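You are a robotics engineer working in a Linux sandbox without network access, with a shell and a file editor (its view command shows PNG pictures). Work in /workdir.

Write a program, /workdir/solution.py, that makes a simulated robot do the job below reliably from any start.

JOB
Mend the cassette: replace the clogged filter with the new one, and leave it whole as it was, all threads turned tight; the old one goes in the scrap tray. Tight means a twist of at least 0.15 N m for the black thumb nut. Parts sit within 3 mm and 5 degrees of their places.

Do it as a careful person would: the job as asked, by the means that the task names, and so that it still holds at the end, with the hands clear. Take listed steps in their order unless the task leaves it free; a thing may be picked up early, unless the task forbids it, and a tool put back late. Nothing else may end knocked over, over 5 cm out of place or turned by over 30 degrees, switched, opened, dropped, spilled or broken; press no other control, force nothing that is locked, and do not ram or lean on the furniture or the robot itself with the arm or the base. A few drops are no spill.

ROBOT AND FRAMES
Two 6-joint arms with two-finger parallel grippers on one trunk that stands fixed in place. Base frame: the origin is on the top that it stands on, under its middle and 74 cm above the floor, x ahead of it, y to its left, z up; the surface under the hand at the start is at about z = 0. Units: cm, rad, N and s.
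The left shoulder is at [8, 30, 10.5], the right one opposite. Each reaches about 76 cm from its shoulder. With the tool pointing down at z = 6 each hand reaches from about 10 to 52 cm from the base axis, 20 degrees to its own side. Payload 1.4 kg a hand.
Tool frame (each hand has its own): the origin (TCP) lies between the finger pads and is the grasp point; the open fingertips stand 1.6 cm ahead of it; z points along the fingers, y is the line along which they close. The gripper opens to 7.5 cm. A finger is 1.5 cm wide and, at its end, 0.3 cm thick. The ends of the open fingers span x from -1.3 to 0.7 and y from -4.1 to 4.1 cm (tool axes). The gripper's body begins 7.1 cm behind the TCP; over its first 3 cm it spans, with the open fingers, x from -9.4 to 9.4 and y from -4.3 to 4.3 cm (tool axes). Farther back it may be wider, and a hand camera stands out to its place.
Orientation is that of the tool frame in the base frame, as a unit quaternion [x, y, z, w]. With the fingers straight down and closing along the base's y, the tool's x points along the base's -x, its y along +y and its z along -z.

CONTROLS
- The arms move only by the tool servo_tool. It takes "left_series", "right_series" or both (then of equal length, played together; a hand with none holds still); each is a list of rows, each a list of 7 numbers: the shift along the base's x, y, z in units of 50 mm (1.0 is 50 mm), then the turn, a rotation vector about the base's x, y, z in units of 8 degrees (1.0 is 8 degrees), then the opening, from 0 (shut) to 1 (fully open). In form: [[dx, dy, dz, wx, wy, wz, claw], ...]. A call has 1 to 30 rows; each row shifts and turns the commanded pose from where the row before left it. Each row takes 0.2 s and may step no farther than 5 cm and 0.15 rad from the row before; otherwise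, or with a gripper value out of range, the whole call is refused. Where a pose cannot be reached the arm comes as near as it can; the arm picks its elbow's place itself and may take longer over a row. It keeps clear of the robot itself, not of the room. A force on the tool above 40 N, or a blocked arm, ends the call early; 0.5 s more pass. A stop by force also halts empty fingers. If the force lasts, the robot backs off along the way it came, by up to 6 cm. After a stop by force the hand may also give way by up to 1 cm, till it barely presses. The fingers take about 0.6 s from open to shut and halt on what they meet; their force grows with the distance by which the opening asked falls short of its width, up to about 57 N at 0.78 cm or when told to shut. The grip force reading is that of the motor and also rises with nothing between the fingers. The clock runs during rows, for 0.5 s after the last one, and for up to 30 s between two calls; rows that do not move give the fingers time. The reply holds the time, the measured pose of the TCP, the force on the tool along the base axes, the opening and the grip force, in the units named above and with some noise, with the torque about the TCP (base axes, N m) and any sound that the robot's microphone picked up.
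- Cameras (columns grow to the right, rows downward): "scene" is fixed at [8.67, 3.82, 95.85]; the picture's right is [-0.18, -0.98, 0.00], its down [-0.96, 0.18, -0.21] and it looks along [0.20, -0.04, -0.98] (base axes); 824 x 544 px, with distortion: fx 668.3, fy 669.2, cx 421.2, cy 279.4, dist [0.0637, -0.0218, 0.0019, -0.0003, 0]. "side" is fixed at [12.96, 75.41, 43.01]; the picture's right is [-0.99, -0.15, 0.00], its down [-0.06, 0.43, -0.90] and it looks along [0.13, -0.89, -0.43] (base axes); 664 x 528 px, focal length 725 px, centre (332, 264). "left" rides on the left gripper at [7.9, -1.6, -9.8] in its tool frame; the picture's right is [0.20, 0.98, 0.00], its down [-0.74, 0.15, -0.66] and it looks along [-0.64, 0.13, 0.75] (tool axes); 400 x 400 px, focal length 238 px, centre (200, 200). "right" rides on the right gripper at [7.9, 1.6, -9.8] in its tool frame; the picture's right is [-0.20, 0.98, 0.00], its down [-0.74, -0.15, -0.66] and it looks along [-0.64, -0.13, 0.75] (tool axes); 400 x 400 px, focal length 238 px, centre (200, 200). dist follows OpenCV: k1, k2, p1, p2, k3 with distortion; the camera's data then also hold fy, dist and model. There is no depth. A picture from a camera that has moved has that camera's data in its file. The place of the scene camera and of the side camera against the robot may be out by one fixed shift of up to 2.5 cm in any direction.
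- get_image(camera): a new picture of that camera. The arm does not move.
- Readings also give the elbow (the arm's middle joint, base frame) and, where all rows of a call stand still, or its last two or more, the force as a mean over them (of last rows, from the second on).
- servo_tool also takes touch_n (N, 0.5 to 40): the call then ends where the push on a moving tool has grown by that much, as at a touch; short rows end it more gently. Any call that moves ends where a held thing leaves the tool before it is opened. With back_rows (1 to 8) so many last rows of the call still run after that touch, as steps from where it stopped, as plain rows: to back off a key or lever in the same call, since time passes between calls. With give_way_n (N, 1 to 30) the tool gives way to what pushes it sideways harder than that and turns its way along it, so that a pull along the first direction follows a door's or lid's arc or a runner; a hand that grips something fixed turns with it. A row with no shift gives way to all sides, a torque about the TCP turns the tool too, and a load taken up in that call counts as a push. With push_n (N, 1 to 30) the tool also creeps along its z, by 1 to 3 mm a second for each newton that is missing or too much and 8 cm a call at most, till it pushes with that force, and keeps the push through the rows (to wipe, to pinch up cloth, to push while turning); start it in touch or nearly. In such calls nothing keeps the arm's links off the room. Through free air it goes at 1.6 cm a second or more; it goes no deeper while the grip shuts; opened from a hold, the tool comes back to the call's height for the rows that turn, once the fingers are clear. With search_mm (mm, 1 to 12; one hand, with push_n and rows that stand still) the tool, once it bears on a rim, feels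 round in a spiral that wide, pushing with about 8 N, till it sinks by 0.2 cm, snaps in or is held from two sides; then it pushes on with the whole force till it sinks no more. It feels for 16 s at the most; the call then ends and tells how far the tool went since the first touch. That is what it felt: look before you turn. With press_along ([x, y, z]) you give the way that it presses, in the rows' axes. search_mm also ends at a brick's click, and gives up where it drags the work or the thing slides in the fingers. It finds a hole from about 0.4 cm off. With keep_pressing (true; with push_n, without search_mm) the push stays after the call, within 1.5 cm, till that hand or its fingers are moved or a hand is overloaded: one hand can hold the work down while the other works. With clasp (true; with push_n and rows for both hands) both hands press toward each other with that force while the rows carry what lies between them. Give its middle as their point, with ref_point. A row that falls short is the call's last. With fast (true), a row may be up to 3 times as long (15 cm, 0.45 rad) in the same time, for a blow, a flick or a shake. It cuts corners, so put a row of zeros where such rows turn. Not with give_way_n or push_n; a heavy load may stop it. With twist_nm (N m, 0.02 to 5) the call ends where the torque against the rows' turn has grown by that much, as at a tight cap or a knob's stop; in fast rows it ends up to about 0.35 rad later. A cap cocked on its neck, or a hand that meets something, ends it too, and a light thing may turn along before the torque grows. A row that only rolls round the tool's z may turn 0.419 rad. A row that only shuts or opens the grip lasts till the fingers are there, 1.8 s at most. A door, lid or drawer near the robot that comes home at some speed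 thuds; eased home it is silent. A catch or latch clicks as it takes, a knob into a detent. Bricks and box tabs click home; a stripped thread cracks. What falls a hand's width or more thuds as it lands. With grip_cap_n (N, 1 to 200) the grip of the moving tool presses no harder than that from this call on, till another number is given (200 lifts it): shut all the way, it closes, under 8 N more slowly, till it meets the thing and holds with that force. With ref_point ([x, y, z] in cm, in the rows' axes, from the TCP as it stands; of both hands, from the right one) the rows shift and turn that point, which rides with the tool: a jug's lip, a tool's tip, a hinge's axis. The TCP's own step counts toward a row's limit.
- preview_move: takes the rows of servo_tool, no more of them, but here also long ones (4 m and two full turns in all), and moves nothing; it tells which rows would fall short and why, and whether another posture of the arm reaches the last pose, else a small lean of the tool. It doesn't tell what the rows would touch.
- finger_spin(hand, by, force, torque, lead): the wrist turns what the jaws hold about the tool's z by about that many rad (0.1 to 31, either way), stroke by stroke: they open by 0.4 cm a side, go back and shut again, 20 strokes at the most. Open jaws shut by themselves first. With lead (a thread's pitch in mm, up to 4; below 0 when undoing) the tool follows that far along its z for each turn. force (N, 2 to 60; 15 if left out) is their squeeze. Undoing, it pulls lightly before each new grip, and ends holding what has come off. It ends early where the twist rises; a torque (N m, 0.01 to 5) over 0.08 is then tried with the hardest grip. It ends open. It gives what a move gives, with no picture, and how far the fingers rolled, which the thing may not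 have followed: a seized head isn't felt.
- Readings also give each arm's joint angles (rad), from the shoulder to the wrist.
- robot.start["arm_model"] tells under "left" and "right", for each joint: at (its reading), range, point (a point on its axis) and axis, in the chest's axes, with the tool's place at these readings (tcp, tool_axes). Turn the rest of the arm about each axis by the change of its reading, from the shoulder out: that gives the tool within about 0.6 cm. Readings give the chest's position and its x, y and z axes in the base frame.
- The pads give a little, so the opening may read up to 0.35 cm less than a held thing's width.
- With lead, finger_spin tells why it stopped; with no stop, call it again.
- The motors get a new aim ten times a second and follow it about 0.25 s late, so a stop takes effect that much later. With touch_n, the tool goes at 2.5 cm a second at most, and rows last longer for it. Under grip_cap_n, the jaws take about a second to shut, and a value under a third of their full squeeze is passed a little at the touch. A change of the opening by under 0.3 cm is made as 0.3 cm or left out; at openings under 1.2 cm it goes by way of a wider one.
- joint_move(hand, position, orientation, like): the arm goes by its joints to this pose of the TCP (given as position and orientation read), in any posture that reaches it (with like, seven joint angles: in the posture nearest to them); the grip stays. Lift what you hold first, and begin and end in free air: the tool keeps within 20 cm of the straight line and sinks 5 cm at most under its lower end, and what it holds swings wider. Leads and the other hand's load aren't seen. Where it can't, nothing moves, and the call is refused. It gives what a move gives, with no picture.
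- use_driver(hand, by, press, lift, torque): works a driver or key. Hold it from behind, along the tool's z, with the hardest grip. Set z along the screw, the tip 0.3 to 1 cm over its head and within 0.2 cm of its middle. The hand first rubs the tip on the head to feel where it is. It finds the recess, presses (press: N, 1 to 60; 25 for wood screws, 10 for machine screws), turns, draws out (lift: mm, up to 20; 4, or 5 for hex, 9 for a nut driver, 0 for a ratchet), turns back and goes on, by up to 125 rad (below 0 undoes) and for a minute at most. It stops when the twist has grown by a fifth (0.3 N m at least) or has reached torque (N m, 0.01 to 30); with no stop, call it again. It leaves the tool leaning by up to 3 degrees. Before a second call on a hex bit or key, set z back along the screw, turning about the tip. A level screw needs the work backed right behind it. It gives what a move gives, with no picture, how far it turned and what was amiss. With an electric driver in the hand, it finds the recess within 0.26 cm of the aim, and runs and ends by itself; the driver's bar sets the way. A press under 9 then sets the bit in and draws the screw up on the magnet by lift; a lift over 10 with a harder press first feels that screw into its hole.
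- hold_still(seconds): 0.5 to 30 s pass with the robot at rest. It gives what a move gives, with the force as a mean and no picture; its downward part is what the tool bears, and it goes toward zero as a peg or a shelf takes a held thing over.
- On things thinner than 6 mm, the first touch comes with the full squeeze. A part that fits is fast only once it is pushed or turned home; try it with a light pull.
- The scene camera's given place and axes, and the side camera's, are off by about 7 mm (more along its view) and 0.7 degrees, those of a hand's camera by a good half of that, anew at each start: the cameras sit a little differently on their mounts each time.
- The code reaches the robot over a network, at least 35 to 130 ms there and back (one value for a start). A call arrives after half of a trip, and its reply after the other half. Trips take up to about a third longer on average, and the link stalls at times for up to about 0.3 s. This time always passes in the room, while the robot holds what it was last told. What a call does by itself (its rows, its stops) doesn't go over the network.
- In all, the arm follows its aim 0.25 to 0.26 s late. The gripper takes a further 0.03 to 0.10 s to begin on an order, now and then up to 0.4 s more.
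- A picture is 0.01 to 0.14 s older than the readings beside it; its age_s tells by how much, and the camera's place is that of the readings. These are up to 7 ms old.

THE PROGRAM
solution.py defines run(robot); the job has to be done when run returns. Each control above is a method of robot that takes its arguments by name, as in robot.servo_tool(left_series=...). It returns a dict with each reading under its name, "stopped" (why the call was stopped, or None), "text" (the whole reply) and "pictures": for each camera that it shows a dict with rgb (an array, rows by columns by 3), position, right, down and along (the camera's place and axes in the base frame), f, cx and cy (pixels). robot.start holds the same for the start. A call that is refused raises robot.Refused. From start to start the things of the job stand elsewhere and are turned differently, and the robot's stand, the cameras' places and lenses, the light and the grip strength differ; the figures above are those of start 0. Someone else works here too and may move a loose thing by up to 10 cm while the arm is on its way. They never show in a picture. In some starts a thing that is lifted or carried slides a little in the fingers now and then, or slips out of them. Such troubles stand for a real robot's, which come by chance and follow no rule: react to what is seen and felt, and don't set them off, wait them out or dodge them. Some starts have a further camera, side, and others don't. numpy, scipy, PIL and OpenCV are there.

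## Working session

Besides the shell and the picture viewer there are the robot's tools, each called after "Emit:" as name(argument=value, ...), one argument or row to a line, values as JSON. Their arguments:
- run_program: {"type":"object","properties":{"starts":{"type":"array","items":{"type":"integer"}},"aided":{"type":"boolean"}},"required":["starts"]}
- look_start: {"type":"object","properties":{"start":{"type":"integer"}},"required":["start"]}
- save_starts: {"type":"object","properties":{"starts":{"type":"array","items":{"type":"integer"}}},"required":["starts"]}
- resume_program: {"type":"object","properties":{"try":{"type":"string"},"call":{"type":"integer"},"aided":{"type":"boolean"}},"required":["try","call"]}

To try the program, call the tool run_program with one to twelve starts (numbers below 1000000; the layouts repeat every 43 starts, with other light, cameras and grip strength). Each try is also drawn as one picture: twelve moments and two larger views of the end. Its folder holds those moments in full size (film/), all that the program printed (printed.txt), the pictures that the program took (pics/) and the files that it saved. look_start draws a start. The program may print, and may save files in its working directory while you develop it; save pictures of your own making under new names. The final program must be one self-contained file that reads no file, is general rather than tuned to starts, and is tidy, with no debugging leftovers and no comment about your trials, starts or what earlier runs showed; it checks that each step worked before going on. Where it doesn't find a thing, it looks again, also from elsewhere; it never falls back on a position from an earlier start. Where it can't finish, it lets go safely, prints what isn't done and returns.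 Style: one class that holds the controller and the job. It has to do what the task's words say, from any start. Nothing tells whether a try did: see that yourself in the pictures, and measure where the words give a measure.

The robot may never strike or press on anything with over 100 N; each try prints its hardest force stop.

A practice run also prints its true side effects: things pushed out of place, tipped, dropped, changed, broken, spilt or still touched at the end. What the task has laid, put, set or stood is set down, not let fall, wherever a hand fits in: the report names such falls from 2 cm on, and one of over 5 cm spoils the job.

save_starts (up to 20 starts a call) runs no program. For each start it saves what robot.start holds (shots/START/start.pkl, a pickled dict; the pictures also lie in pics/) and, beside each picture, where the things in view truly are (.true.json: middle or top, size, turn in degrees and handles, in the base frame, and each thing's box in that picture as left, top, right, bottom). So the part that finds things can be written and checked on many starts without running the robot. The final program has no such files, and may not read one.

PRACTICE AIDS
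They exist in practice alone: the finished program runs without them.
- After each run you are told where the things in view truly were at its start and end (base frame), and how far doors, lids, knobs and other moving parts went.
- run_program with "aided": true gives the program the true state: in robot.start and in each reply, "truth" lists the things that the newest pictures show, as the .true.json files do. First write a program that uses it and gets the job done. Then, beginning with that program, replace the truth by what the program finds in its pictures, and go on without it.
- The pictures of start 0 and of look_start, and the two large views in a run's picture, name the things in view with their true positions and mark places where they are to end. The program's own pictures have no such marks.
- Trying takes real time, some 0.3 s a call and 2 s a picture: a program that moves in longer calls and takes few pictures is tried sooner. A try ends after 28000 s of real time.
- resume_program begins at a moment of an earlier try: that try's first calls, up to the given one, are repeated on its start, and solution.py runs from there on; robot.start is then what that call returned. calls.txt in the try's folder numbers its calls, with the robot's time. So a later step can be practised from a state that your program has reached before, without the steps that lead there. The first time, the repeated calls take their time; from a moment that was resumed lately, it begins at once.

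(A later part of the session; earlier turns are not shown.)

```bash
cd /workdir/v && cat 5find.py 6plan.py
```

```text
    def spot(self, view, thing, middle, radius):
        """The best fit of a thing around a point, but not onto a like thing that is known there."""
        def fitted(place):
            guess, _, spread = self.expect(view, thing, place)
            fit = self.fit(view, thing, guess, spread + np.diag([1, 1, 0, 0, 0, .07]) ** 2)
            fit.place, fit.score = eye @ fit.pose, fit.share ** 2 * fit.matched.mean() ** .5
            return fit

        eye, yaw = self.eye(view.hand, view.q, view.slack), self.state[thing.slot][2]
        others = [self.state[other.slot][:2] for other in self.loose if other is not thing and other.shape is thing.shape]
        fits = [fitted(place @ flat(0, 0, np.pi * (np.cos(yaw_of(place) - yaw) < 0)))
                for place in self.candidates(view, thing, middle, radius)
                if all(np.linalg.norm(place[:2, 3] - other) > 2 for other in others)]
        best = max(fits, key=lambda fit: fit.score, default=None)
        if best and thing.name == "grille" and best.share > .6:
            fits = [fitted(flat(*best.place[:2, 3], yaw_of(best.place), thing.level) @ pose((slots * SLOT, 0, 0)))
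                    for slots in (-3, -2, -1, 1, 2, 3)]
            best = max([best, *fits], key=lambda fit: fit.share + .05 * fit.matched.mean())
        return best

    def recognise(self, view, thing):
        """Finds a thing in a view and learns from it. Returns how far from its supposed place it was, or None."""
        def convincing(fit):
            return fit and fit.share > .84 and fit.shown.mean() > .35

        before = self.state[thing.slot].copy()
        guess, slope, spread = self.expect(view, thing)
        fit = self.fit(view, thing, guess, spread) if np.trace(spread[:2, :2]) < .3 else None
        if not convincing(fit) or fit.surprise > 40:
            found = self.spot(view, thing, before, 12)
            if not convincing(found):
                return None
            fit = self.fit(view, thing, guess, spread, found.pose)
            if not convincing(fit) or fit.surprise > 25:
                self.suppose(thing, found.place, 3, .3)
                guess, slope, spread = self.expect(view, thing)
                fit = self.fit(view, thing, guess, spread, found.pose)
        self.learn(fit, guess, slope, spread)
        change = self.state[thing.slot] - before
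        return np.hypot(*change[:2]) + abs(wrap(change[2])) * (thing.shape.size[0] - thing.shape.size[1]) / 2

    def see(self, hand, thing):
        return self.recognise(self.photograph(hand), thing)

    def viewpoints(self, hand, place, size):
        """Yields poses of the tool from which its camera shows a thing of this size well, the best first."""
        arm = self.arms[hand]
        points = apply(place, np.mgrid[-1:1:9j, -1:1:3j, 1:2].reshape(3, -1).T * (size[0] / 2 + .7, size[1] / 2 + .7, size[2]))
        hidden, heading, options = cv2.dilate(self.blind_spots(hand), np.ones((9, 9))), yaw_of(-self.tool(hand)), []
        heights = [(CARRY, 0)] if arm.held else [(CARRY + .7, 0), (13, 0), (16, 0), (16, .2)]
        for turn, (z, lean), back, aside in product(np.arange(12) * np.pi / 6 + yaw_of(place), heights,
                                                    (-3, 0, 3, 6, 10, 15), (-6, 0, 6)):
            goal = self.leaning(hand, down(*place[:2, 3], z, turn) @ pose((back, aside, 0)), lean)
            if 12 < goal[0, 3] < (36 if arm.held else 41) and abs(self.roll_for(hand, goal)) < 1.9:
                seen = apply(inverse(goal @ arm.camera), points)
                cells = np.clip(project(arm.lens, seen), 0, len(hidden) - 1).astype(int)
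                unseen = hidden[cells[:, 1], cells[:, 0]].mean()
                if unseen < .5:
                    options.append((unseen + np.linalg.norm(seen, axis=1).mean() / 60
                                    + .03 * abs(wrap(turn - heading)) + .2 * lean, goal))
        for _, goal in sorted(options, key=lambda option: option[0])[:400]:
            if self.room(hand, goal, self.hulls(hand)[2:]) > .05 and self.apart(hand, goal):
                yield goal

    def apart(self, hand, goal):
        """Whether a pose keeps away from the other hand where that one is holding the cassette."""
        other = OTHER[hand]
        return not self.arms[other].clamping or (goal[1, 3] - self.tool(other)[1, 3]) * SIDE[hand] > 12 and np.linalg.norm(
            apply(goal, HAND_OUTLINE)[:, :2] - self.tool(other)[:2, 3], axis=1).min() > 13

    def locate(self, hand, thing, looks=1):
        """Looks at a thing from so many sides. Returns whether it was seen."""
        sides, seen = [], 0
        for _ in range(looks + 2):
            goal = next((goal for goal in self.viewpoints(hand, self.place_of(thing), thing.shape.size)
                         if all(abs(wrap(yaw_of(goal) - side)) > .7 for side in sides)), None)
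            if goal is None or seen >= looks:
                break
            sides.append(yaw_of(goal))
            self.travel(hand, goal)
            off = self.see(hand, thing)
            if off is not None:
                sides, seen = ([], .5) if off > 4 else (sides, int(seen) + 1)
        return seen > 0

    def survey(self):
        """Yields views of all the table that the empty hands can reach, the middle first."""
        for hand in sorted(HANDS, key=lambda hand: self.arms[hand].resting):
            arm = self.arms[hand]
            for bearing, far, roll in ((-.55, 1, 0), (-1.1, 1, 0), (-1.1, 0, 0), (-.5, 0, 0), (0, 0, .1), (0, 0, 1.2),
                                       (0, 1, 1.2), (0, 1, 0), (.6, 1, 0)):
                radius, z, lean = (31, 17, .12) if far else (18, 16, 0)
                upright = flat(*arm.points[0, :2], bearing * SIDE[hand]) @ down(radius, 0, z, roll * SIDE[hand])
                goal = next((goal for goal in (self.leaning(hand, upright, angle) for angle in np.arange(lean, .45, .04))
                             if self.room(hand, goal) > .02), None)
                if goal is not None and not (arm.held or arm.clamping):
                    self.travel(hand, goal)
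                    yield self.photograph(hand)

    def nearer_hands(self, thing):
        return sorted(HANDS, key=lambda hand: -SIDE[hand] * self.state[thing.slot][1])

    def search(self, thing, views):
        """Searches views for a thing and has a closer look at the likeliest places. Returns whether it was found."""
        def verify(fit):
            self.suppose(thing, fit.place, 2, .1)
            return any(self.locate(hand, thing) for hand in self.nearer_hands(thing))

        hints = []
        for view in views:
            eye = self.eye(view.hand, view.q, view.slack)
            fit = self.spot(view, thing, eye[:2, 3] + 17 * eye[:2, 2], 19)
            if fit and fit.share > .93 and fit.score > .65:
                if verify(fit):
                    return True
            elif fit:
                hints.append(fit)
        return any(verify(fit) for fit in sorted(hints, key=lambda fit: -fit.score)[:3])

    def find(self, thing, hand=None):
        """Looks for a thing where it was last, and failing that all over the table."""
        hands = sorted(self.nearer_hands(thing), key=lambda other: other != hand)
        if not (any(self.locate(other, thing) for other in hands) or self.search(thing, self.survey())):
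            raise Trouble(f"the {thing.name} cannot be found")

    # ------------------------------------------------------------ room on the table

    def cassette(self):
        return flat(*self.state[self.stack[-1].slot])

    def stud(self, hand):
        """The place of the stud on a hand's side."""
        place = self.cassette()
        return apply(place, (STUD * SIDE[hand] * np.sign(place[1, 0]), 0, 0))[:2]

    def boxes(self, ignored=None):
        """The corners of the cassette and of the known things around it."""
        boxes = [apply(self.place_of(thing), corners(thing.shape.size)) for thing in self.loose if thing is not ignored]
        return boxes + ([] if ignored is self.stack[0] else [apply(self.cassette(), corners((22.8, 6, STUD_TOP)))])

    def footprints(self, boxes):
        covered = np.zeros(self.votes.shape, np.uint8)
        for box in boxes:
            cv2.fillConvexPoly(covered, cv2.convexHull(np.rint((box[:, :2] - (MAP_X[0], MAP_Y[0])) / CELL).astype(np.int32)), 1)
        return covered

    def colours(self, view):
        """The chroma of the map's cells where a view shows them well and no known thing is in the way."""
        eye, hidden = self.eye(view.hand, view.q, view.slack), view.hidden.astype(np.uint8)
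        for box in self.boxes():
            if (apply(inverse(eye), box)[:, 2] > 1).all():
                hide(hidden, view.picture, apply(inverse(eye), box))
        masked = SimpleNamespace(**{**vars(view), "hidden": cv2.dilate(hidden, np.ones((7, 7))) > 0})
        colours = self.ground(masked, chroma(view.rgb), 0, MAP_X, MAP_Y)
        colours[np.hypot(MAP_X - eye[0, 3], MAP_Y[:, None] - eye[1, 3]) > 1.6 * eye[2, 3]] = np.nan
        return colours

    def vote(self, view, weight=1):
        """Enters into the map where a view shows bare table and where something else."""
        unlike = np.linalg.norm((self.colours(view) - self.arms[view.hand].table_colour) / (.09, .13), axis=2)
        self.votes += weight * (2 * (unlike < 1) - (unlike >= 1))

    def chart(self, views):
        """Maps the bare table, and from it how far to the side each arm may go."""
        self.votes = 1.0 * cv2.dilate(self.footprints(self.boxes()), np.ones((9, 9)))
        for hand, arm in self.arms.items():
            colours = np.vstack([self.colours(view).reshape(-1, 2) for view in views if view.hand == hand])
            bluish = np.abs(colours[:, 1] - np.nanpercentile(colours[:, 1], 80)) < .1
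            arm.table_colour = np.median(colours[bluish], axis=0)
        for view in views:
            self.vote(view)
        bare = MAP_Y[(self.votes > 0).sum(1) * CELL > 8]
        for hand, arm in self.arms.items():
            arm.bound = max(arm.bound, (bare * SIDE[hand]).max() - 3)

    def margins(self, places, size, ignored=None):
        """How far a thing of this size would stay from all else, at each row of x, y and yaw."""
        free = cv2.medianBlur((self.votes > 0).astype(np.uint8), 3) & ~self.footprints(self.boxes(ignored))
        clearance = (cv2.distanceTransform(np.pad(free, 1), cv2.DIST_L2, 5)[1:-1, 1:-1] - .5) * CELL
        along, across = np.mgrid[-.5:.5:15j, -.5:.5:3j].reshape(2, -1) * np.reshape(size[:2], (2, 1))
        x, y, yaw = np.transpose(places)[..., None]
        columns = (x + along * np.cos(yaw) - across * np.sin(yaw) - MAP_X[0]) / CELL
        rows = (y + along * np.sin(yaw) + across * np.cos(yaw) - MAP_Y[0]) / CELL
        return map_coordinates(clearance, [rows, columns], order=1).min(1)

    def reaches(self, points):
        """The distances of points from each arm's base."""
        return {hand: np.linalg.norm(points - arm.points[0, :2], axis=-1) for hand, arm in self.arms.items()}

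    def carrier(self, thing):
        return next((hand for hand, arm in self.arms.items() if arm.held is thing), None)

    def grips(self, thing, hands, depth):
        """Yields ever less handy sets of hands with their poses in the thing's frame."""
        length, hand = thing.shape.size[0], self.carrier(thing)
        if hand:
            yield [(hand, inverse(self.arms[hand].grasp))]
        elif length < 5:
            yield [(hand, down(0, 0, depth, turn)) for hand in hands for turn in np.arange(12) * np.pi / 6]
        else:
            for shift, lean in ((0, 0), (0, .1), (.1, 0), (.1, .1), (.18, .1), (.28, .1), (.28, .25)):
                yield [(hand, down(x * length, 0, depth + .5 * lean, turn) @ pose(turn=(0, pitch, 0)))
                       for hand, turn, x, pitch in product(hands, (0, np.pi), {shift, -shift}, {lean, -lean})]

    def plan(self, thing, targets, hands=HANDS, source=None, depth=None):
        """A hand and a grip that take a thing from where it lies to one of the targets, or None."""
        depth = TIP + (.25 if thing.shape.size[2] < 1.5 else .45) if depth is None else depth
        sources = [source] if source is not None else [] if self.carrier(thing) else [self.place_of(thing)]
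        for grips in self.grips(thing, hands, depth):
            options = []
            for (hand, grip), target in product(grips, targets):
                goals = [place @ grip for place in (*sources, target)]
                roll = max(abs(self.roll_for(hand, goal)) for goal in goals)
                far = max(self.reaches(goal[:2, 3])[hand] for goal in goals)
                room = min(self.room(hand, raised(goal, rise)) for goal in goals for rise in (0, 3)) if roll < 2 and far < 54 else -1
                if room > .04 and (self.carrier(thing) or thing.tried.count((hand, grip.round(2).tolist())) < 2):
                    merit = min(room, .2) - far / 150 - roll / 50
                    options.append(SimpleNamespace(hand=hand, grip=grip, target=target, merit=merit))
            if options:
                return max(options, key=lambda option: option.merit)
        return None

    def parking_place(self, thing, hands=HANDS, onward=(), least=1.2):
        """A bare place to which one of the hands can carry a thing, and from which it can go onward; or None."""
        hand, size = self.carrier(thing), thing.shape.size
        now = self.tool(hand) @ self.arms[hand].grasp if hand else self.place_of(thing)
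        here, hands = np.r_[now[:2, 3], yaw_of(now)], [hand] if hand else hands
        turns = np.arange(-7, 8) * np.pi / 15 if size[0] > 5 else np.zeros(1)
        places = np.array(list(product(np.arange(12, 39), np.arange(-60, 61), here[2] + turns)))
        reach = np.min([self.reaches(places[:, :2])[hand] for hand in hands], axis=0)
        places, reach = (values[(17 < reach) & (reach < 39)] for values in (places, reach))
        margins = self.margins(places, size, thing)
        cost = (np.maximum(4 - margins, 0) ** 2 + np.maximum(np.abs(reach - 28) - 7, 0) + np.maximum(19 - np.hypot(*places[:, :2].T), 0)
                + .5 * np.abs(places[:, 2] - here[2]) + .1 * (np.linalg.norm(places[:, :2] - here[:2], axis=1) if size[0] > 5 else np.abs(reach - 24)))
        cost[margins < least] = np.inf
        for _ in range(60):
            if cost.min() == np.inf:
                break
            best = places[cost.argmin()]
            if self.plan(thing, [flat(*best)], hands) and (not onward or self.plan_empty_handed(thing, onward, flat(*best))):
                return flat(*best)
            cost[np.linalg.norm((places - best) * (1, 1, 5), axis=1) < 3] = np.inf
        return None

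    def plan_empty_handed(self, thing, targets, source):
        return self.plan(SimpleNamespace(**vars(thing)), targets, source=source)

    def way_is_clear(self, start, end):
        """Whether the cassette can slide straight from one x, y and yaw to another."""
        margins = self.margins(np.linspace(start, end, 25), (22.8, 6), self.stack[0])
        return margins.min() > min(1.0, margins[0] - .3, margins[-1] - .3)

    def work_place(self):
        """The x, y and yaw at which both hands get at the cassette with ease: where it is, if that will do."""
        grille = self.stack[-1]
        here = self.state[grille.slot].copy()
        places = np.vstack([here, np.mgrid[16:35, -14:15, .6:2.6:.1].reshape(3, -1).T])
        places[:, 2] = here[2] + wrap(places[:, 2] - here[2], np.pi)
        along = np.c_[np.cos(places[:, 2]), np.sin(places[:, 2])] * np.sign(np.sin(places[:, 2:]))
        excess = [12 * (np.abs(along[:, 0]) - .5), 2 * (3 - self.margins(places, (22.8, 6), self.stack[0])),
                  np.min(list(self.reaches(places[:, :2]).values()), axis=0) - 36]
        for hand in HANDS:
            studs = places[:, :2] + along * STUD * SIDE[hand]
            excess += [self.reaches(studs)[hand] - 34, 21 - self.reaches(studs)[hand], 21 - np.linalg.norm(studs, axis=1)]
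        cost = (np.maximum(excess, 0) ** 2).sum(0) + .05 * np.linalg.norm((places - here) * (1, 1, 8), axis=1)
        cost[0] -= 5
        for i in np.argsort(cost)[:1500]:
            if i == 0 or self.way_is_clear(here, places[i]) and self.plan(grille, [flat(*places[i], grille.level)], depth=.3):
                return places[i]
        raise Trouble("there is no room to work on the cassette")
```

```bash
cd /workdir/v && cat 7hand.py
```

```text
    # ------------------------------------------------------------ handling things

    def persist(self, step, *arguments, tries=7):
        """Does a step, and begins it again from a fresh look when it goes wrong."""
        for left in reversed(range(tries)):
            try:
                return step(*arguments)
            except (Trouble, self.robot.Refused) as trouble:
                if not left:
                    raise
                print(f"Trying again: {trouble}.")
                self.withdraw()

    def withdraw(self):
        """Lets go of the cassette and lifts both hands clear of everything."""
        self.unclamp()
        for hand, arm in self.arms.items():
            if not arm.held and arm.gap < 7.5:
                self.let_go(hand, self.reading[hand + "_finger_gap"])
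            elif self.tool(hand)[2, 3] < CARRY - 1:
                self.move(hand, self.overhead(hand, self.tool(hand)), .8)

    def lose(self, hand):
        """Notes that the load has left the fingers."""
        arm = self.arms[hand]
        thing, arm.held = arm.held, None
        self.lay(thing, at_height(self.tool(hand) @ arm.grasp, 0), 3, .3)
        raise Trouble(f"the {thing.name} slipped out of the {hand} hand")

    def lay(self, thing, place, cm=.3, rad=.02):
        """Notes that a thing now lies about on its own."""
        self.suppose(thing, place, cm, rad)
        thing.level = place[2, 3]
        self.loose = [other for other in self.loose if other is not thing] + [thing]

    def descend(self, hand, goal, step=.2):
        """Goes gently down to a pose. Returns how far above it the tool stays."""
        count = 1 + int(np.linalg.norm(goal[:3, 3] - self.tool(hand)[:3, 3]) / step)
        self.wiggle(hand, list(np.linspace(self.arms[hand].q, self.line(hand, goal)[-1], count + 1)[1:]))
        return self.tool(hand)[2, 3] - goal[2, 3]

    def approach(self, hand, thing, aim):
        """Brings the open hand over the pose that aim() gives, and makes sure that the thing is still there."""
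        self.set_gap(hand, 7.5)
        for _ in range(3):
            over = self.overhead(hand, aim())
            if over is None:
                raise Trouble(f"the {hand} hand cannot get over the {thing.name}")
            self.travel(hand, over)
            off = self.see(hand, thing)
            if off is None:
                self.find(thing, hand)
            if off is None or off > 3:
                break
            if off < .8:
                return
        raise Trouble(f"the {thing.name} was not where it had been")

    def grasp(self, hand, goal, width, force):
        """Comes down around something of this width and closes on it."""
        self.set_gap(hand, max(width + 1.2, 4))
        self.move(hand, raised(goal, 2))
        self.settle(hand, raised(goal, 1.5), .2)
        if self.descend(hand, goal, .4) < .3 and self.settle(hand, goal, .15) < .4:
            if abs(self.set_gap(hand, 0, force) - width + .1) < .4:
                return
        self.let_go(hand, width)
        raise Trouble(f"the {hand} hand did not get its grip")

    def let_go(self, hand, width):
        """Opens the fingers a little and lifts them clear."""
        arm = self.arms[hand]
        arm.held, arm.clamping, arm.lag = None, False, np.zeros(6)
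        self.set_gap(hand, np.clip(width + 1, 4, 7.5))
        self.move(hand, raised(self.tool(hand), 2.2), .8)
        self.move(hand, self.overhead(hand, self.tool(hand)))
        self.set_gap(hand, 7.5)

    def take(self, thing, targets, hands=HANDS):
        """Takes a thing so that it can go to one of the targets, by way of the table if need be. Returns the plan."""
        plan = self.plan(thing, targets, hands)
        if plan is None:
            self.park(thing, onward=targets)
            plan = self.plan(thing, targets, hands)
        if plan is None:
            raise Trouble(f"the {thing.name} cannot be brought to its place")
        hand, arm = plan.hand, self.arms[plan.hand]
        if arm.held is not thing:
            self.approach(hand, thing, lambda: self.place_of(thing) @ plan.grip)
            thing.tried.append((hand, plan.grip.round(2).tolist()))
            self.grasp(hand, self.place_of(thing) @ plan.grip, thing.shape.size[1], GRIP)
            thing.tried = []
            self.lift(hand, thing, plan.grip)
        return plan

    def lift(self, hand, thing, grip):
        """Lifts a gripped thing straight off the cassette or the table."""
        arm, place = self.arms[hand], self.place_of(thing)
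        rise = STUD_TOP + .6 - thing.level if thing is self.stack[-1] else 2
        if thing is self.stack[-1]:
            self.stack.pop()
            self.suppose(self.stack[-1], place, .3, .02)
        self.loose = [other for other in self.loose if other is not thing]
        arm.held, arm.grasp = thing, inverse(grip)
        top = raised(place @ grip, rise)
        self.move(hand, top if self.room(hand, top) > 0 else self.overhead(hand, top), .5)
        self.move(hand, self.overhead(hand, top))
        if not self.photograph(hand).load_seen:
            print(f"The {thing.name} is felt in the fingers but not seen well.")

    def set_down(self, hand, place):
        arm = self.arms[hand]
        thing = arm.held
        self.travel(hand, self.overhead(hand, place @ inverse(arm.grasp)))
        self.photograph(hand)
        goal = place @ inverse(arm.grasp)
        self.move(hand, raised(goal, max(3.5 - place[2, 3], 1.5)))
        self.settle(hand, raised(goal, max(3.2 - place[2, 3], 1.2)), .25)
        if self.descend(hand, raised(goal, -.15), .4) > .6:
            self.move(hand, self.overhead(hand, goal))
            raise Trouble(f"something is under the {thing.name}")
        self.lay(thing, at_height(self.tool(hand) @ arm.grasp, place[2, 3]))
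        self.let_go(hand, thing.shape.size[1])

    def park(self, thing, hands=HANDS, onward=()):
        """Lays a thing on a bare part of the table; where room is short, the screen goes on the grille."""
        grille = self.things["grille"]
        may_stack = thing.name == "screen" and any(other is grille for other in self.loose) and not onward
        place = self.parking_place(thing, hands, onward, 2.4 if may_stack else 1.2)
        if place is None and not may_stack:
            raise Trouble(f"there is no room to put the {thing.name} down")
        if place is None:
            hand = self.take(thing, [raised(self.place_of(grille), .8)]).hand
            self.find(grille, hand)
            place = raised(self.place_of(grille), .8)
        else:
            hand = self.take(thing, [place], hands).hand
            for goal in islice(self.viewpoints(hand, place, thing.shape.size), 1):
                self.travel(hand, goal)
                self.vote(self.photograph(hand), 8)
            if self.margins([[*place[:2, 3], yaw_of(place)]], thing.shape.size)[0] < .7:
                raise Trouble(f"the place meant for the {thing.name} is not free")
        self.set_down(hand, place)

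    def stir(self, hand, goal):
        """Rubs the load round and round on what it rests on, until it sinks. Returns whether it did."""
        arm = self.arms[hand]
        for inner, outer in ((.05, .2), (.2, .35)):
            path, q = [], arm.q
            for i, radius in enumerate(np.linspace(inner, outer, 22)):
                q = self.joints_for(hand, pose((radius * np.cos(i * .6), radius * np.sin(i * .6), 0)) @ goal, q)
                path.append(q)
            self.wiggle(hand, path + [self.joints_for(hand, goal, q)])
            if self.sunk(hand, goal):
                return True
        return False

    def sunk(self, hand, goal):
        """Whether both ends of the load have come down as far as they would with the tool at the goal."""
        arm = self.arms[hand]
        meant = goal @ arm.grasp
        self.photograph(hand)
        ends = np.outer((-1, 1), (arm.held.shape.size[0] / 2 - 1.3, 0, 0))
        return (apply(self.tool(hand) @ arm.grasp, ends) - apply(meant, ends))[:, 2].max() < .25

    def guide_home(self, hand, seat, entry):
        """Lowers the load into a seat whose guides it meets at the height entry above it."""
        arm = self.arms[hand]
        self.travel(hand, raised(seat @ inverse(arm.grasp), entry + 1.2))
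        self.photograph(hand)
        goal = seat @ inverse(arm.grasp)
        self.settle(hand, raised(goal, entry + .35), .08)
        for height in (entry - .5, -.1) if entry > 1 else (0,):
            self.descend(hand, raised(goal, height))
            if not (self.sunk(hand, raised(goal, max(height, 0))) or self.stir(hand, raised(goal, height))):
                self.move(hand, raised(goal, entry + 1.2), .5)
                raise Trouble(f"the {arm.held.name} did not go home")
            goal = seat @ inverse(arm.grasp)

    def build_in(self, thing):
        """Puts the next layer into the cassette."""
        below, level = self.stack[-1], SEATS[thing.name]
        turns = [flat(0, 0, turn, level) for turn in ((0, np.pi) if "filter" in thing.name else (0,))]
        plan = self.take(thing, [self.cassette() @ turn for turn in turns])
        turn = min(turns, key=lambda turn: np.abs(self.cassette() @ turn - plan.target).sum())
        if not self.locate(plan.hand, below, 2):
            self.find(below)
        seat = self.cassette() @ turn
        self.guide_home(plan.hand, seat, (SEATS["screen"] if "filter" in thing.name else STUD_TOP) - level)
        self.let_go(plan.hand, thing.shape.size[1])
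        thing.level = level
        self.suppose(thing, self.cassette(), .25, .015)
        self.stack.append(thing)

    def discard(self, thing):
        tray = self.things["tray"]

        def targets():
            return [self.place_of(tray) @ flat(0, 0, turn, .4) for turn in (0, np.pi)]

        self.find(tray, self.take(thing, targets()).hand)
        plan = self.take(thing, targets())
        self.set_down(plan.hand, plan.target)

    def shift_cassette(self, end):
        """Slides the cassette to an x, y and yaw, just skimming the table."""
        grille = self.stack[-1]
        plan = self.plan(grille, [flat(*end, grille.level)], depth=.3)
        if plan is None:
            raise Trouble("the cassette cannot be moved")
        hand, arm = plan.hand, self.arms[plan.hand]
        self.approach(hand, grille, lambda: self.place_of(grille) @ plan.grip)
        start = self.state[grille.slot].copy()
        end = np.r_[end[:2], start[2] + wrap(end[2] - start[2])]
        self.home = start if self.home is None else self.home
        self.grasp(hand, self.place_of(grille) @ plan.grip, 5.6, 40)
        path = [arm.q]
        for place in np.linspace(start, end, 3 + int(distance(end, start) / .7)):
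            path.append(self.joints_for(hand, flat(*place, grille.level + .4) @ plan.grip, path[-1]))
            if path[-1] is None:
                path.pop()
                break
        self.follow(hand, path[1:])
        self.descend(hand, at_height(self.tool(hand), grille.level + plan.grip[2, 3] - .1))
        self.suppose(grille, self.tool(hand) @ inverse(plan.grip), .6, .05)
        self.let_go(hand, 5.6)
        self.find(grille, hand)
        if distance(self.state[grille.slot], end) > 1.5:
            raise Trouble("the cassette did not get to its place")
```

```bash
cd /workdir/v && cat 8nuts.py 9job.py dev.py x11.py mk.sh sm.sh ed.py lib.py
```

```text
    # ------------------------------------------------------------ the thumb nuts

    def at_stud(self, hand, roll, z=NUT_GRIP):
        """The hand's pose at the stud on its side; the roll counts from the arm's own direction."""
        x, y = self.stud(hand)
        bearing = np.arctan2(y - self.arms[hand].points[0, 1], x - self.arms[hand].points[0, 0])
        return down(x, y, z, bearing + roll)

    def roll_at_stud(self, hand):
        return wrap(yaw_of(self.tool(hand)) - yaw_of(self.at_stud(hand, 0)))

    def arc(self, hand, start, end, z, step=.14):
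        """Joint angles that turn the hand about its stud, as far as they can."""
        path, limits = [self.arms[hand].q], self.arms[hand].limits
        for roll in np.linspace(start, end, 2 + int(abs(end - start) / step))[1:]:
            q = self.joints_for(hand, self.at_stud(hand, roll, z + (roll - start) * PITCH / (2 * np.pi)), path[-1])
            if q is None or min((q - limits[:, 0]).min(), (limits[:, 1] - q).min()) < .05:
                break
            path.append(q)
        return path[1:]

    def stroke_range(self, hand):
        """The least and the greatest roll to which the hand can turn where it now is, at its stud."""
        now, z, rolls = self.roll_at_stud(hand), self.tool(hand)[2, 3], []
        for way in (-1, 1):
            path = self.arc(hand, now, now + way * 3.9, z)
            free = self.passable(hand, path) if path else 0
            clear = [self.room(hand, self.tool(hand, q)) > 0 for q in path[:free]] + [False]
            rolls.append(now + way * 3.9 / 28 * (clear.index(False) - (free < len(path))))
        if rolls[1] - rolls[0] < 1:
            raise Trouble(f"the {hand} hand has no room to turn its nut")
        return rolls

    def width_at_stud(self, hand):
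        return .6 if self.undone[hand] is None else 2.6

    def nut_grip(self, hand):
        """The height of the TCP at the nut on a hand's side."""
        return NUT_GRIP + np.clip(self.undone[hand] or 0, 0, THREAD) * PITCH / (2 * np.pi)

    def clamp(self, hand):
        """Holds the cassette still by the nut or the bare stud on a hand's side, with the wrist turned away."""
        if self.arms[hand].clamping:
            return
        outward = self.stud(hand) - self.cassette()[:2, 3]
        best = wrap(np.arctan2(outward[1], outward[0]) - yaw_of(-self.at_stud(hand, 0)))
        rolls = [roll for roll in np.arange(-1.9, 1.95, .1) if self.room(hand, self.at_stud(hand, roll, CARRY)) > .08]
        if not rolls:
            raise Trouble(f"the {hand} hand cannot reach the cassette")
        roll = min(rolls, key=lambda roll: abs(roll - best))
        self.approach(hand, self.stack[-1], lambda: self.at_stud(hand, roll))
        self.grasp(hand, self.at_stud(hand, roll), self.width_at_stud(hand), 10)
        self.arms[hand].clamping, self.arms[hand].lag = True, np.zeros(6)
        self.suppose(self.stack[-1], self.cassette(), .2, .015)

    def unclamp(self):
        for hand, arm in self.arms.items():
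            if arm.clamping:
                self.let_go(hand, self.width_at_stud(hand))
                self.suppose(self.stack[-1], self.cassette(), .3, .02)

    def grip_nut(self, hand, force):
        """Takes hold of the nut on a hand's side while the other hand holds the cassette. Returns the range of a stroke."""
        self.clamp(OTHER[hand])
        self.approach(hand, self.stack[-1], lambda: self.at_stud(hand, 0))
        self.grasp(hand, self.at_stud(hand, 0, self.nut_grip(hand)), 2.6, force)
        return self.stroke_range(hand)

    def turn_to(self, hand, roll, **options):
        """Turns the hand about its stud, and with it the nut if the fingers are shut."""
        start, shut = self.roll_at_stud(hand), not self.arms[hand].gap
        path = self.arc(hand, start, roll, self.nut_grip(hand), .28 if shut else .42)
        if path:
            self.follow(hand, path, **options)
        self.undone[hand] += shut * (self.roll_at_stud(hand) - start)

    def grip_anew(self, hand, roll, force):
        self.set_gap(hand, 4.2)
        self.turn_to(hand, roll, fast=True)
        if abs(self.set_gap(hand, 0, force) - 2.5) > .4:
            self.let_go(hand, 2.6)
            raise Trouble(f"the {hand} hand lost its nut")

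    def unscrew(self, hand):
        """Takes off the nut on a hand's side, and ends holding it."""
        arm, nut, grille = self.arms[hand], self.things[hand + " nut"], self.stack[-1]
        low, high = self.grip_nut(hand, 200 if self.undone[hand] < 1 else 30)
        needed = max(THREAD + 3, self.undone[hand] + 6)
        for _ in range(60):
            self.turn_to(hand, high, fast=True)
            if self.undone[hand] > needed:
                break
            self.grip_anew(hand, max(low, high - 1 - needed + self.undone[hand]), 30)
        self.set_gap(hand, 4.2)
        self.turn_to(hand, 0, fast=True)
        seat = self.at_stud(hand, 0, self.nut_grip(hand))
        self.settle(hand, seat, .1)
        self.set_gap(hand, 0, GRIP)
        undone, self.undone[hand] = self.undone[hand], None
        arm.held, arm.grasp = nut, inverse(down(0, 0, NUT_GRIP - SEATS["nut"], 0))
        self.move(hand, raised(seat, 2), .4)
        view = self.photograph(hand)
        guess, _, spread = self.expect(view, grille)
        if self.fit(view, grille, guess, spread).share < .84 or not view.load_seen:
            arm.held, self.undone[hand] = None, undone
            self.descend(hand, seat)
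            self.let_go(hand, 2.6)
            raise Trouble(f"the {nut.name} has not come off")

    def take_off_nut(self, hand):
        if self.undone[hand] is not None:
            self.make_ready()
            self.unscrew(hand)
        self.unclamp()
        self.park(self.things[hand + " nut"], [hand])

    def start_nut(self, hand):
        """Puts the nut of a hand's side on its stud and turns it into the thread."""
        arm, nut, grille = self.arms[hand], self.things[hand + " nut"], self.stack[-1]
        level = SEATS["nut"] + THREAD * PITCH / (2 * np.pi)
        self.take(nut, [flat(*self.stud(hand), turn, level) for turn in np.arange(12) * np.pi / 6], [hand])
        if not self.locate(hand, grille, 2):
            self.find(grille)
        turn = yaw_of(self.at_stud(hand, 0)) - yaw_of(inverse(arm.grasp))
        self.guide_home(hand, flat(*self.stud(hand), turn, level), STUD_TOP - level)
        arm.held, self.undone[hand] = None, THREAD
        self.turn_to(hand, -1.5, twist_nm=.2)
        self.let_go(hand, 2.6)
        self.suppose(grille, self.cassette(), .3, .02)

    def twist(self, hand):
        """The torque with which the nut resists being tightened, with some of the wrist's friction."""
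        return self.reading[hand + "_wrist_torque"][2]

    def tighten(self, hand, low):
        """Turns the nut on in small steps until it is tight. Returns whether it is."""
        twists = []
        self.grip_anew(hand, max(low + 1.6, 0), 200)
        for _ in range(12):
            self.turn_to(hand, self.roll_at_stud(hand) - .12)
            twists.append(self.twist(hand))
            self.note(hand, self.undone[hand])
            if min(twists[-2:]) > TIGHT and len(twists) > 1 or twists[-1] > TIGHT + .12:
                return True
        return np.median(twists[-5:]) > TIGHT - .1

    def screw_on(self, hand):
        """Puts on the nut of a hand's side, runs it down and tightens it."""
        self.make_ready()
        if self.undone[hand] is None:
            self.start_nut(hand)
        low, high = self.grip_nut(hand, 30)
        while self.undone[hand] > -15:
            self.turn_to(hand, low, fast=self.undone[hand] > 10, twist_nm=.2)
            self.note(hand, self.undone[hand])
            if (self.reading["stopped"] or self.twist(hand) > .25) and self.tighten(hand, low):
                break
            self.grip_anew(hand, high, 30)
        self.let_go(hand, 2.6)
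        if not -15 < self.undone[hand] < 8:
            self.undone[hand] = max(self.undone[hand], 0)
            self.unscrew(hand)
            raise Trouble(f"the {hand} nut did not run down its thread")
        self.undone[hand] = 0.0
        self.unclamp()

    # ------------------------------------------------------------ the job

    def get_to_know_the_table(self):
        grille = self.stack[-1]
        if not self.search(grille, self.survey()):
            raise Trouble("the cassette cannot be found")
        for hand in self.nearer_hands(grille):
            self.locate(hand, grille, 3)
        self.anchor(grille)
        views = list(self.survey())
        self.chart(views)
        for thing in (self.things["new filter"], self.things["tray"]):
            if not (self.search(thing, views) or self.search(thing, self.survey())):
                raise Trouble(f"the {thing.name} cannot be found")
            self.lay(thing, self.place_of(thing))
        self.chart(views)

    def make_ready(self):
        """Brings the cassette to where both hands get at it, unless it is there already."""
        grille = self.stack[-1]
        if self.bench is not None and distance(self.state[grille.slot], self.bench) < 3:
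            return
        self.find(grille)
        place = self.work_place()
        if not np.allclose(place, self.state[grille.slot]):
            self.shift_cassette(place)
        for hand in HANDS:
            self.locate(hand, grille, 3)
        self.bench = self.state[grille.slot].copy()
        self.home = self.bench if self.home is None else self.home

    def put_cassette_back(self):
        grille = self.stack[-1]
        self.find(grille)
        if distance(self.state[grille.slot], self.home) > 1.5:
            self.shift_cassette(self.home)

    def steps(self):
        things = self.things
        return [("find the cassette, the new filter and the tray", self.get_to_know_the_table),
                ("bring the cassette between the hands", self.make_ready),
                *((f"take off the {hand} nut", self.take_off_nut, hand) for hand in HANDS),
                *((f"take off the {name}", self.park, things[name]) for name in ("grille", "screen")),
                ("put the clogged filter in the scrap tray", self.discard, things["clogged filter"]),
                *((f"put in the {name}", self.build_in, things[name]) for name in ("new filter", "screen", "grille")),
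                *((f"tighten the {hand} nut", self.screw_on, hand) for hand in HANDS),
                ("put the cassette back in its place", self.put_cassette_back)]


import pickle, time
np.set_printoptions(precision=2,suppress=True,linewidth=200)
_out=open('dbg.txt','a')
def dbg(*a):
    _out.write(' '.join(('%.2f'%v if isinstance(v,(float,np.floating)) else str(v)) for v in a)+'\n');_out.flush()
print=lambda *a: dbg('PRINT',*a)
D6=np.array([1,1,1,57.3,57.3,57.3])
def xyt(T): return np.r_[T[:3,3],np.degrees(yaw_of(T))]
class Spy:
    def __init__(s,r): s.r=r;s.start=r.start;s.log=[];s.Refused=r.Refused;s.truth={};s.note(r.start);s.n=0
    def note(s,o):
        for t in o.get('truth',[]):
            if 'centre' in t and 'nut' not in t['name']: s.truth[t['name']]=t
        nuts=[t for t in o.get('truth',[]) if 'nut' in t['name']]
        if nuts: s.truth['nuts']=nuts
    def __getattr__(s,n):
        def f(**k):
            o=getattr(s.r,n)(**k);s.log.append((n,'',k,o));s.note(o);s.n+=1
            odd={a:b for a,b in o.items() if n=='servo_tool' and (a=='stopped' and b or 'sound' in a or 'heard' in a or 'reach' in a or 'leant' in a)}
            if odd: dbg('   !!',s.n,o['time_s'],odd)
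            return o
        return f
def fmt(a):
    if isinstance(a,SimpleNamespace): return getattr(a,'name',None) or (a.hand+' '+str(xyt(a.grip)) if hasattr(a,'grip') else 'view')
    if isinstance(a,np.ndarray): return str(xyt(a) if a.shape==(4,4) else a)
    if isinstance(a,(float,np.floating)): return '%.2f'%a
    return str(a) if isinstance(a,(str,int,bool,np.bool_)) or a is None else '..'
class Dev(CassetteJob):
    def __init__(s,robot):
        s.views=[];s.spy=Spy(robot);s.depth=0
        if RESUME is None: CassetteJob.__init__(s,s.spy)
        else:
            import glob
            d=pickle.load(open(glob.glob(f'/workdir/runs/{RESUME[0]}/marks.pkl')[0],'rb'))[RESUME[1]]
            s.__dict__.update(d['job']);s.robot=s.spy;s.spy.n=d['n'];s.depth=0
            for n,t in s.things.items(): t.shape=SHAPES[n]
        s.marks={}
    def mark(s,name):
        d={k:v for k,v in s.__dict__.items() if k not in('robot','spy','views','marks')}
        for t in s.things.values(): t.shape=None
        s.marks[name]=dict(job=pickle.loads(pickle.dumps(d)),n=s.spy.n);dbg('MARK',name,'call',s.spy.n,'t',s.reading['time_s'],'cpu',time.process_time(),time.strftime('%H:%M:%S'))
        for n,t in s.things.items(): t.shape=SHAPES[n]
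    def photograph(s,h):
        g=s.arms[h].grasp if s.arms[h].held else None
        v=CassetteJob.photograph(s,h)
        if g is not None: dbg(' '*s.depth+'  grasp',len(s.views),v.load_seen,difference(inverse(g)@s.arms[h].grasp,np.eye(4))*D6)
        s.views.append(dict(n=s.spy.n,hand=h,picture=v.picture,hidden=v.hidden,gap=s.reading[h+'_finger_gap'],eye=s.eye(h),tool=s.tool(h),q=v.q,slack=v.slack,state=s.state.copy(),truth=dict(s.spy.truth),grasp=s.arms[h].grasp,held=s.arms[h].held and s.arms[h].held.name,levels={n:t.level for n,t in s.things.items()}))
        return v
    def learn(s,fit,guess,slope,spread):
        dbg(' '*s.depth+'  learn',len(s.views)-1,'shown',fit.shown.mean(),'share',fit.share,'u %.0f'%fit.surprise,difference(inverse(guess)@fit.pose,np.eye(4))*D6)
        CassetteJob.learn(s,fit,guess,slope,spread)
    def note(s,h,*a): s.show(h,' '.join(map(fmt,a)))
    def show(s,h,tag=''):
        o=s.reading;T=s.tool(h)
        dbg(' '*s.depth,tag,'t',o['time_s'],T[:3,3],'tilt',np.degrees(T[:2,2]),'head %.1f'%np.degrees(yaw_of(-T)),'F',np.array(o[h+'_contact_force']),'T',np.array(o[h+'_wrist_torque']),'gap',o[h+'_finger_gap'],o[h+'_finger_force'])
    def tr(s,*names):
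        T=s.spy.truth
        dbg('    truth',[(t['name'][:5],*t['centre'],t['yaw'],t['tilt']) for n in names for k in T if n in k for t in (T[k] if k=='nuts' else [T[k]])])
    def save(s):
        pickle.dump(s.marks,open('marks.pkl','wb'));pickle.dump(s.views,open('views.pkl','wb'))
        pickle.dump([(n,k,{a:b for a,b in o.items() if a not in('pictures','text','truth')}) for n,_,k,o in s.spy.log],open('calls.pkl','wb'))
def traced(name,enter):
    def f(s,*a,**k):
        head=' '*s.depth+name+' '+' '.join(map(fmt,a))
        if enter: dbg(head,'@',s.spy.n,s.reading['time_s'])
        s.depth+=1
        try: r=getattr(CassetteJob,name)(s,*a,**k)
        finally: s.depth-=1
        if not enter: dbg(head,'->',fmt(r) if not isinstance(r,list) else np.array(r))
        return r
    setattr(Dev,name,f)
for n in 'search find locate take grasp set_down park guide_home build_in discard shift_cassette clamp unscrew screw_on stir start_nut tighten'.split(): traced(n,True)
for n in 'recognise settle descend sunk parking_place work_place stroke_range'.split(): traced(n,False)
def run(robot):
    x=Dev(robot)
    try: exp(x)
    except Exception:
        import traceback;dbg(traceback.format_exc())
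    finally: x.save()
RESUME=None
def exp(x):
    for name,step,*a in x.steps():
        x.persist(step,*a);x.tr('frame','screen','grille','nut','filter');x.mark(name);x.save()
    for h in HANDS: x.rest(h)
    dbg('ALL DONE')
#!/bin/bash
cd /workdir/v; cat [0-9]*.py dev.py x0.py $1 > ../solution.py; python3 -m py_compile ../solution.py
#!/bin/bash
for d in $(ls -d /workdir/runs/$1_start* | sort -t t -k3 -n); do echo "== $(basename $d) last: $(grep MARK $d/dbg.txt | tail -1 | cut -c6-70)"; grep -E "PRINT|Error|Trouble:|ALL DONE" $d/dbg.txt | sed 's/PRINT Trying again: //; s/the commanded pose.*//' | cut -c1-${2:-130} | uniq -c | head -${3:-9}; done
def sub(f,a,b):
    s=open('/workdir/v/'+f).read();assert s.count(a)==1,(f,s.count(a),a);open('/workdir/v/'+f,'w').write(s.replace(a,b))
def cut(f,a,b,new):
    s=open('/workdir/v/'+f).read();i=s.index(a);j=len(s) if b is None else s.index(b,i);open('/workdir/v/'+f,'w').write(s[:i]+new+s[j:])
import pickle,time,sys,glob,os
sys.path.append('/workdir/w')
from mont import mont
exec(''.join(open('/workdir/v/'+f).read() for f in sorted(os.listdir('/workdir/v')) if f[0].isdigit() and f.endswith('.py')))
np.set_printoptions(precision=2,suppress=True,linewidth=200)
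class Fake:
    class Refused(Exception): pass
def job(s):
    r=Fake();r.start=pickle.load(open(f'/workdir/shots/{s}/start.pkl','rb'));return CassetteJob(r)
def views(run): return pickle.load(open(glob.glob(f'/workdir/runs/{run}/views.pkl')[0],'rb'))
D6=np.array([1,1,1,57.3,57.3,57.3])
def xyt(T): return np.r_[T[:3,3],np.degrees(yaw_of(T))]
def at(run,name):
    M=pickle.load(open(f'/workdir/runs/{run}/marks.pkl','rb'));d=M[[k for k in M if name in k][0]]
    x=job(int(run.split('start')[1])%43);x.__dict__.update(d['job'])
    for n,t in x.things.items(): t.shape=SHAPES[n]
    return x
def mapimg(x,k=3):
    im=np.dstack([np.where(x.votes>0,200,np.where(x.votes<0,60,120))]*3).astype(np.uint8)
    im[x.footprints(x.boxes())>0]=(0,0,255)
    return cv2.resize(np.ascontiguousarray(im.transpose(1,0,2)[::-1,::-1])[20:,30:-30],None,fx=k,fy=k,interpolation=0)
```

```bash
cd /workdir/runs && grep -l "slipped" */dbg.txt; for f in $(grep -l slipped 02[5-9]*/dbg.txt); do echo == $f; grep -n -B6 -A3 "slipped" $f | cut -c1-220 | head -40; done; ls 029_start5; cat 029_start5/printed.txt | head
```

```text
026_start0/dbg.txt
029_start5/dbg.txt
== 026_start0/dbg.txt
148-  recognise view new filter -> 0.08
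149-    grasp 32 True [ 0.    0.01  0.01  0.24 -0.11  0.16]
150-     learn 32 shown 0.58 share 1.00 u 14 [-0.18 -0.06 -0.01  0.08  0.09  0.06]
151-  recognise view new filter -> 0.06
152- guide_home right [26.83  0.34  2.7  67.71] 2.90 @ 367 683.90
153-   !! 368 685.90 {'stopped': 'stopped in row 4 (right hand): the held thing left the tool; the commanded pose is now the measured one'}
154:PRINT Trying again: the screen slipped out of the right hand.
155-build_in screen @ 368 685.90
156- take screen .. @ 368 685.90
157-     learn 33 shown 0.80 share 0.99 u 4 [-0.4  -5.79 -0.02  0.01  0.04  7.99]
== 029_start5/dbg.txt
203-  search grille .. @ 431 750.90
204-   !! 434 759.20 {'stopped': 'stopped in row 1 (right hand): the held thing left the tool; the commanded pose is now the measured one'}
205-PRINT Trying again: the left hand did not arrive (stopped in row 1 (right hand): the held thing left the tool; the commanded pose is now the measured one).
206-park screen @ 434 759.20
207- parking_place screen .. .. 2.40 -> [ 26.   -38.     0.   168.46]
208- take screen .. .. @ 434 759.20
209:PRINT Trying again: the screen slipped out of the right hand.
210-park screen @ 440 766.90
211- parking_place screen .. .. 2.40 -> [ 26.  -39.    0.  169.1]
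212- take screen .. .. @ 440 766.90
calls.pkl
calls.txt
dbg.txt
film
film.png
marks.pkl
pics
printed.txt
solution.py
views.pkl
```

```bash
cd /workdir/runs && grep -h "grasp [0-9]" 029_start*/dbg.txt | awk '{gsub(/[\[\]]/," "); x=$4; p=$8; if (x<0) x=-x; if (p<0) p=-p; if (x>.35 || p>3 || $3=="False") print}' | head -40; for d in 029_start*; do echo $d $(grep -h "grasp [0-9]" $d/dbg.txt | awk '{gsub(/[\[\]]/," "); x=$4; p=$8; if (x<0) x=-x; if (p<0) p=-p; if (x>.35 || p>3 || $3=="False") n++} END {print n+0, NR}'); done
```

```text
    grasp 54 True  -0.55  0.02  0.27  0.14 -1.6  -0.43 
    grasp 71 True  -0.6  -0.01 -0.    0.07  0.28 -0.01 
    grasp 80 True   0.37  0.04 -0.1   0.42  1.06  0.28 
     grasp 111 False  0. 0. 0. 0. 0. 0. 
     grasp 57 False  0. 0. 0. 0. 0. 0. 
     grasp 89 False  0. 0. 0. 0. 0. 0. 
     grasp 90 False  0. 0. 0. 0. 0. 0. 
      grasp 92 False  0. 0. 0. 0. 0. 0. 
     grasp 55 False  0. 0. 0. 0. 0. 0. 
     grasp 88 False  0. 0. 0. 0. 0. 0. 
   grasp 41 True  -0.43 -0.03 -0.01  0.05  0.    0.   
    grasp 103 False  0. 0. 0. 0. 0. 0. 
029_start1 4 49
029_start12 0 37
029_start16 0 0
029_start19 0 0
029_start2 0 14
029_start23 0 13
029_start26 0 8
029_start29 4 44
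029_start3 2 42
029_start39 0 0
029_start5 2 72
029_start7 0 3
```

```bash
cd /workdir/runs && grep -h '!!' 029_start*/dbg.txt | grep -v "twist" | cut -c1-420 | awk 'NR%3==0' | head -14; grep -n -A14 "park screen" 029_start26/dbg.txt | cut -c1-200 | head -70
```

```text
   !! 526 937.00 {'left hand out of reach, approached as far as the arm can': 'row 3 (row 3: the arm would meet the other arm; short by 0.1 cm and 0.367 rad)'}
   !! 548 993.90 {'left hand out of reach, approached as far as the arm can': 'row 24 (row 24: the arm would meet the other arm; short by 0.1 cm and 0.122 rad)'}
   !! 576 1040.50 {'right hand out of reach, approached as far as the arm can': 'row 1 (row 1: the arm would meet the other arm; short by 0.3 cm and 0.0 rad)'}
   !! 327 597.90 {'right hand out of reach, approached as far as the arm can': 'row 3 (row 3: joint 4 at its end (1 is at the shoulder); short by 0.9 cm and 0.0 rad)'}
   !! 641 1210.30 {'stopped': 'stopped in row 15 (right hand): the torque grew by the amount asked; the commanded pose is now the measured one'}
   !! 143 232.00 {'left hand out of reach, approached as far as the arm can': 'row 1 (row 1: the arm would meet the other arm; short by 2.1 cm and 0.035 rad)'}
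   !! 166 266.50 {'left hand out of reach, approached as far as the arm can': 'row 1 (row 1: the arm would meet the other arm; short by 1.3 cm and 0.07 rad)'}
   !! 172 272.40 {'right hand out of reach, approached as far as the arm can': 'row 3 (row 3: the arm would meet the other arm; short by 0.7 cm and 0.0 rad)'}
   !! 434 759.20 {'stopped': 'stopped in row 1 (right hand): the held thing left the tool; the commanded pose is now the measured one'}
132:park screen @ 296 553.40
133- parking_place screen .. .. 2.40 -> [  25.    -20.      0.   -110.68]
134- take screen .. .. @ 296 553.40
135-  recognise view screen -> None
136-  find screen right @ 299 557.40
137-   locate right screen @ 299 557.40
138-       learn 50 shown 1.00 share 1.00 u 64 [-0.    0.   -0.63 -0.34 -1.41 -0.  ]
139-    recognise view screen -> 0.49
140-PRINT Trying again: the screen was not where it had been.
141:park screen @ 301 559.10
142- parking_place screen .. .. 2.40 -> [  24.    -21.      0.   -110.67]
143- take screen .. .. @ 301 559.10
144-  recognise view screen -> None
145-  find screen right @ 304 561.90
146-   locate right screen @ 304 561.90
147-       learn 52 shown 1.00 share 1.00 u 19 [-0.    0.    0.25  0.13  0.39 -0.  ]
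148-    recognise view screen -> 0.27
149-PRINT Trying again: the screen was not where it had been.
150:park screen @ 306 563.70
151- parking_place screen .. .. 2.40 -> [  24.   -20.     0.  -110.7]
152- take screen .. .. @ 306 563.70
153-  recognise view screen -> None
154-  find screen right @ 309 566.40
155-   locate right screen @ 309 566.40
156-    recognise view screen -> None
157-       learn 55 shown 1.00 share 0.98 u 13 [-0.14  0.14  0.17 -0.14  0.15 -0.04]
158-    recognise view screen -> 0.17
159-PRINT Trying again: the screen was not where it had been.
160:park screen @ 313 572.60
161- parking_place screen .. .. 2.40 -> [  25.    -20.      0.   -111.32]
162- take screen .. .. @ 313 572.60
163-     learn 56 shown 0.77 share 0.98 u 7 [-0.   -0.    0.13  0.07  0.13 -0.  ]
164-  recognise view screen -> 0.33
165-  grasp right [  32.99    5.3     4.5  -111.31] 5.60 20 @ 316 578.20
166-   !! 324 593.00 {'right hand out of reach, approached as far as the arm can': 'row 1 (row 1: joint 4 at its end (1 is at the shoulder); short by 0.3 cm and 0.035 rad)'}
167-   settle right [  32.99    5.3     6.   -111.31] 0.20 -> 0.44
168-   descend right [  32.99    5.3     4.5  -111.31] 0.40 -> 0.68
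169-   !! 327 597.90 {'right hand out of reach, approached as far as the arm can': 'row 3 (row 3: joint 4 at its end (1 is at the shoulder); short by 0.9 cm and 0.0 rad)'}
170-PRINT Trying again: the right hand did not arrive (row 3 (row 3: joint 4 at its end (1 is at the shoulder); short by 0.9 cm and 0.0 rad)).
171-   !! 329 599.90 {'right hand out of reach, approached as far as the arm can': 'row 1 (row 1: joint 4 at its end (1 is at the shoulder); short by 0.4 cm and 0.0 rad)'}
172-Traceback (most recent call last):
173-  File "solution.py", line 914, in persist
174-    return step(*arguments)
```

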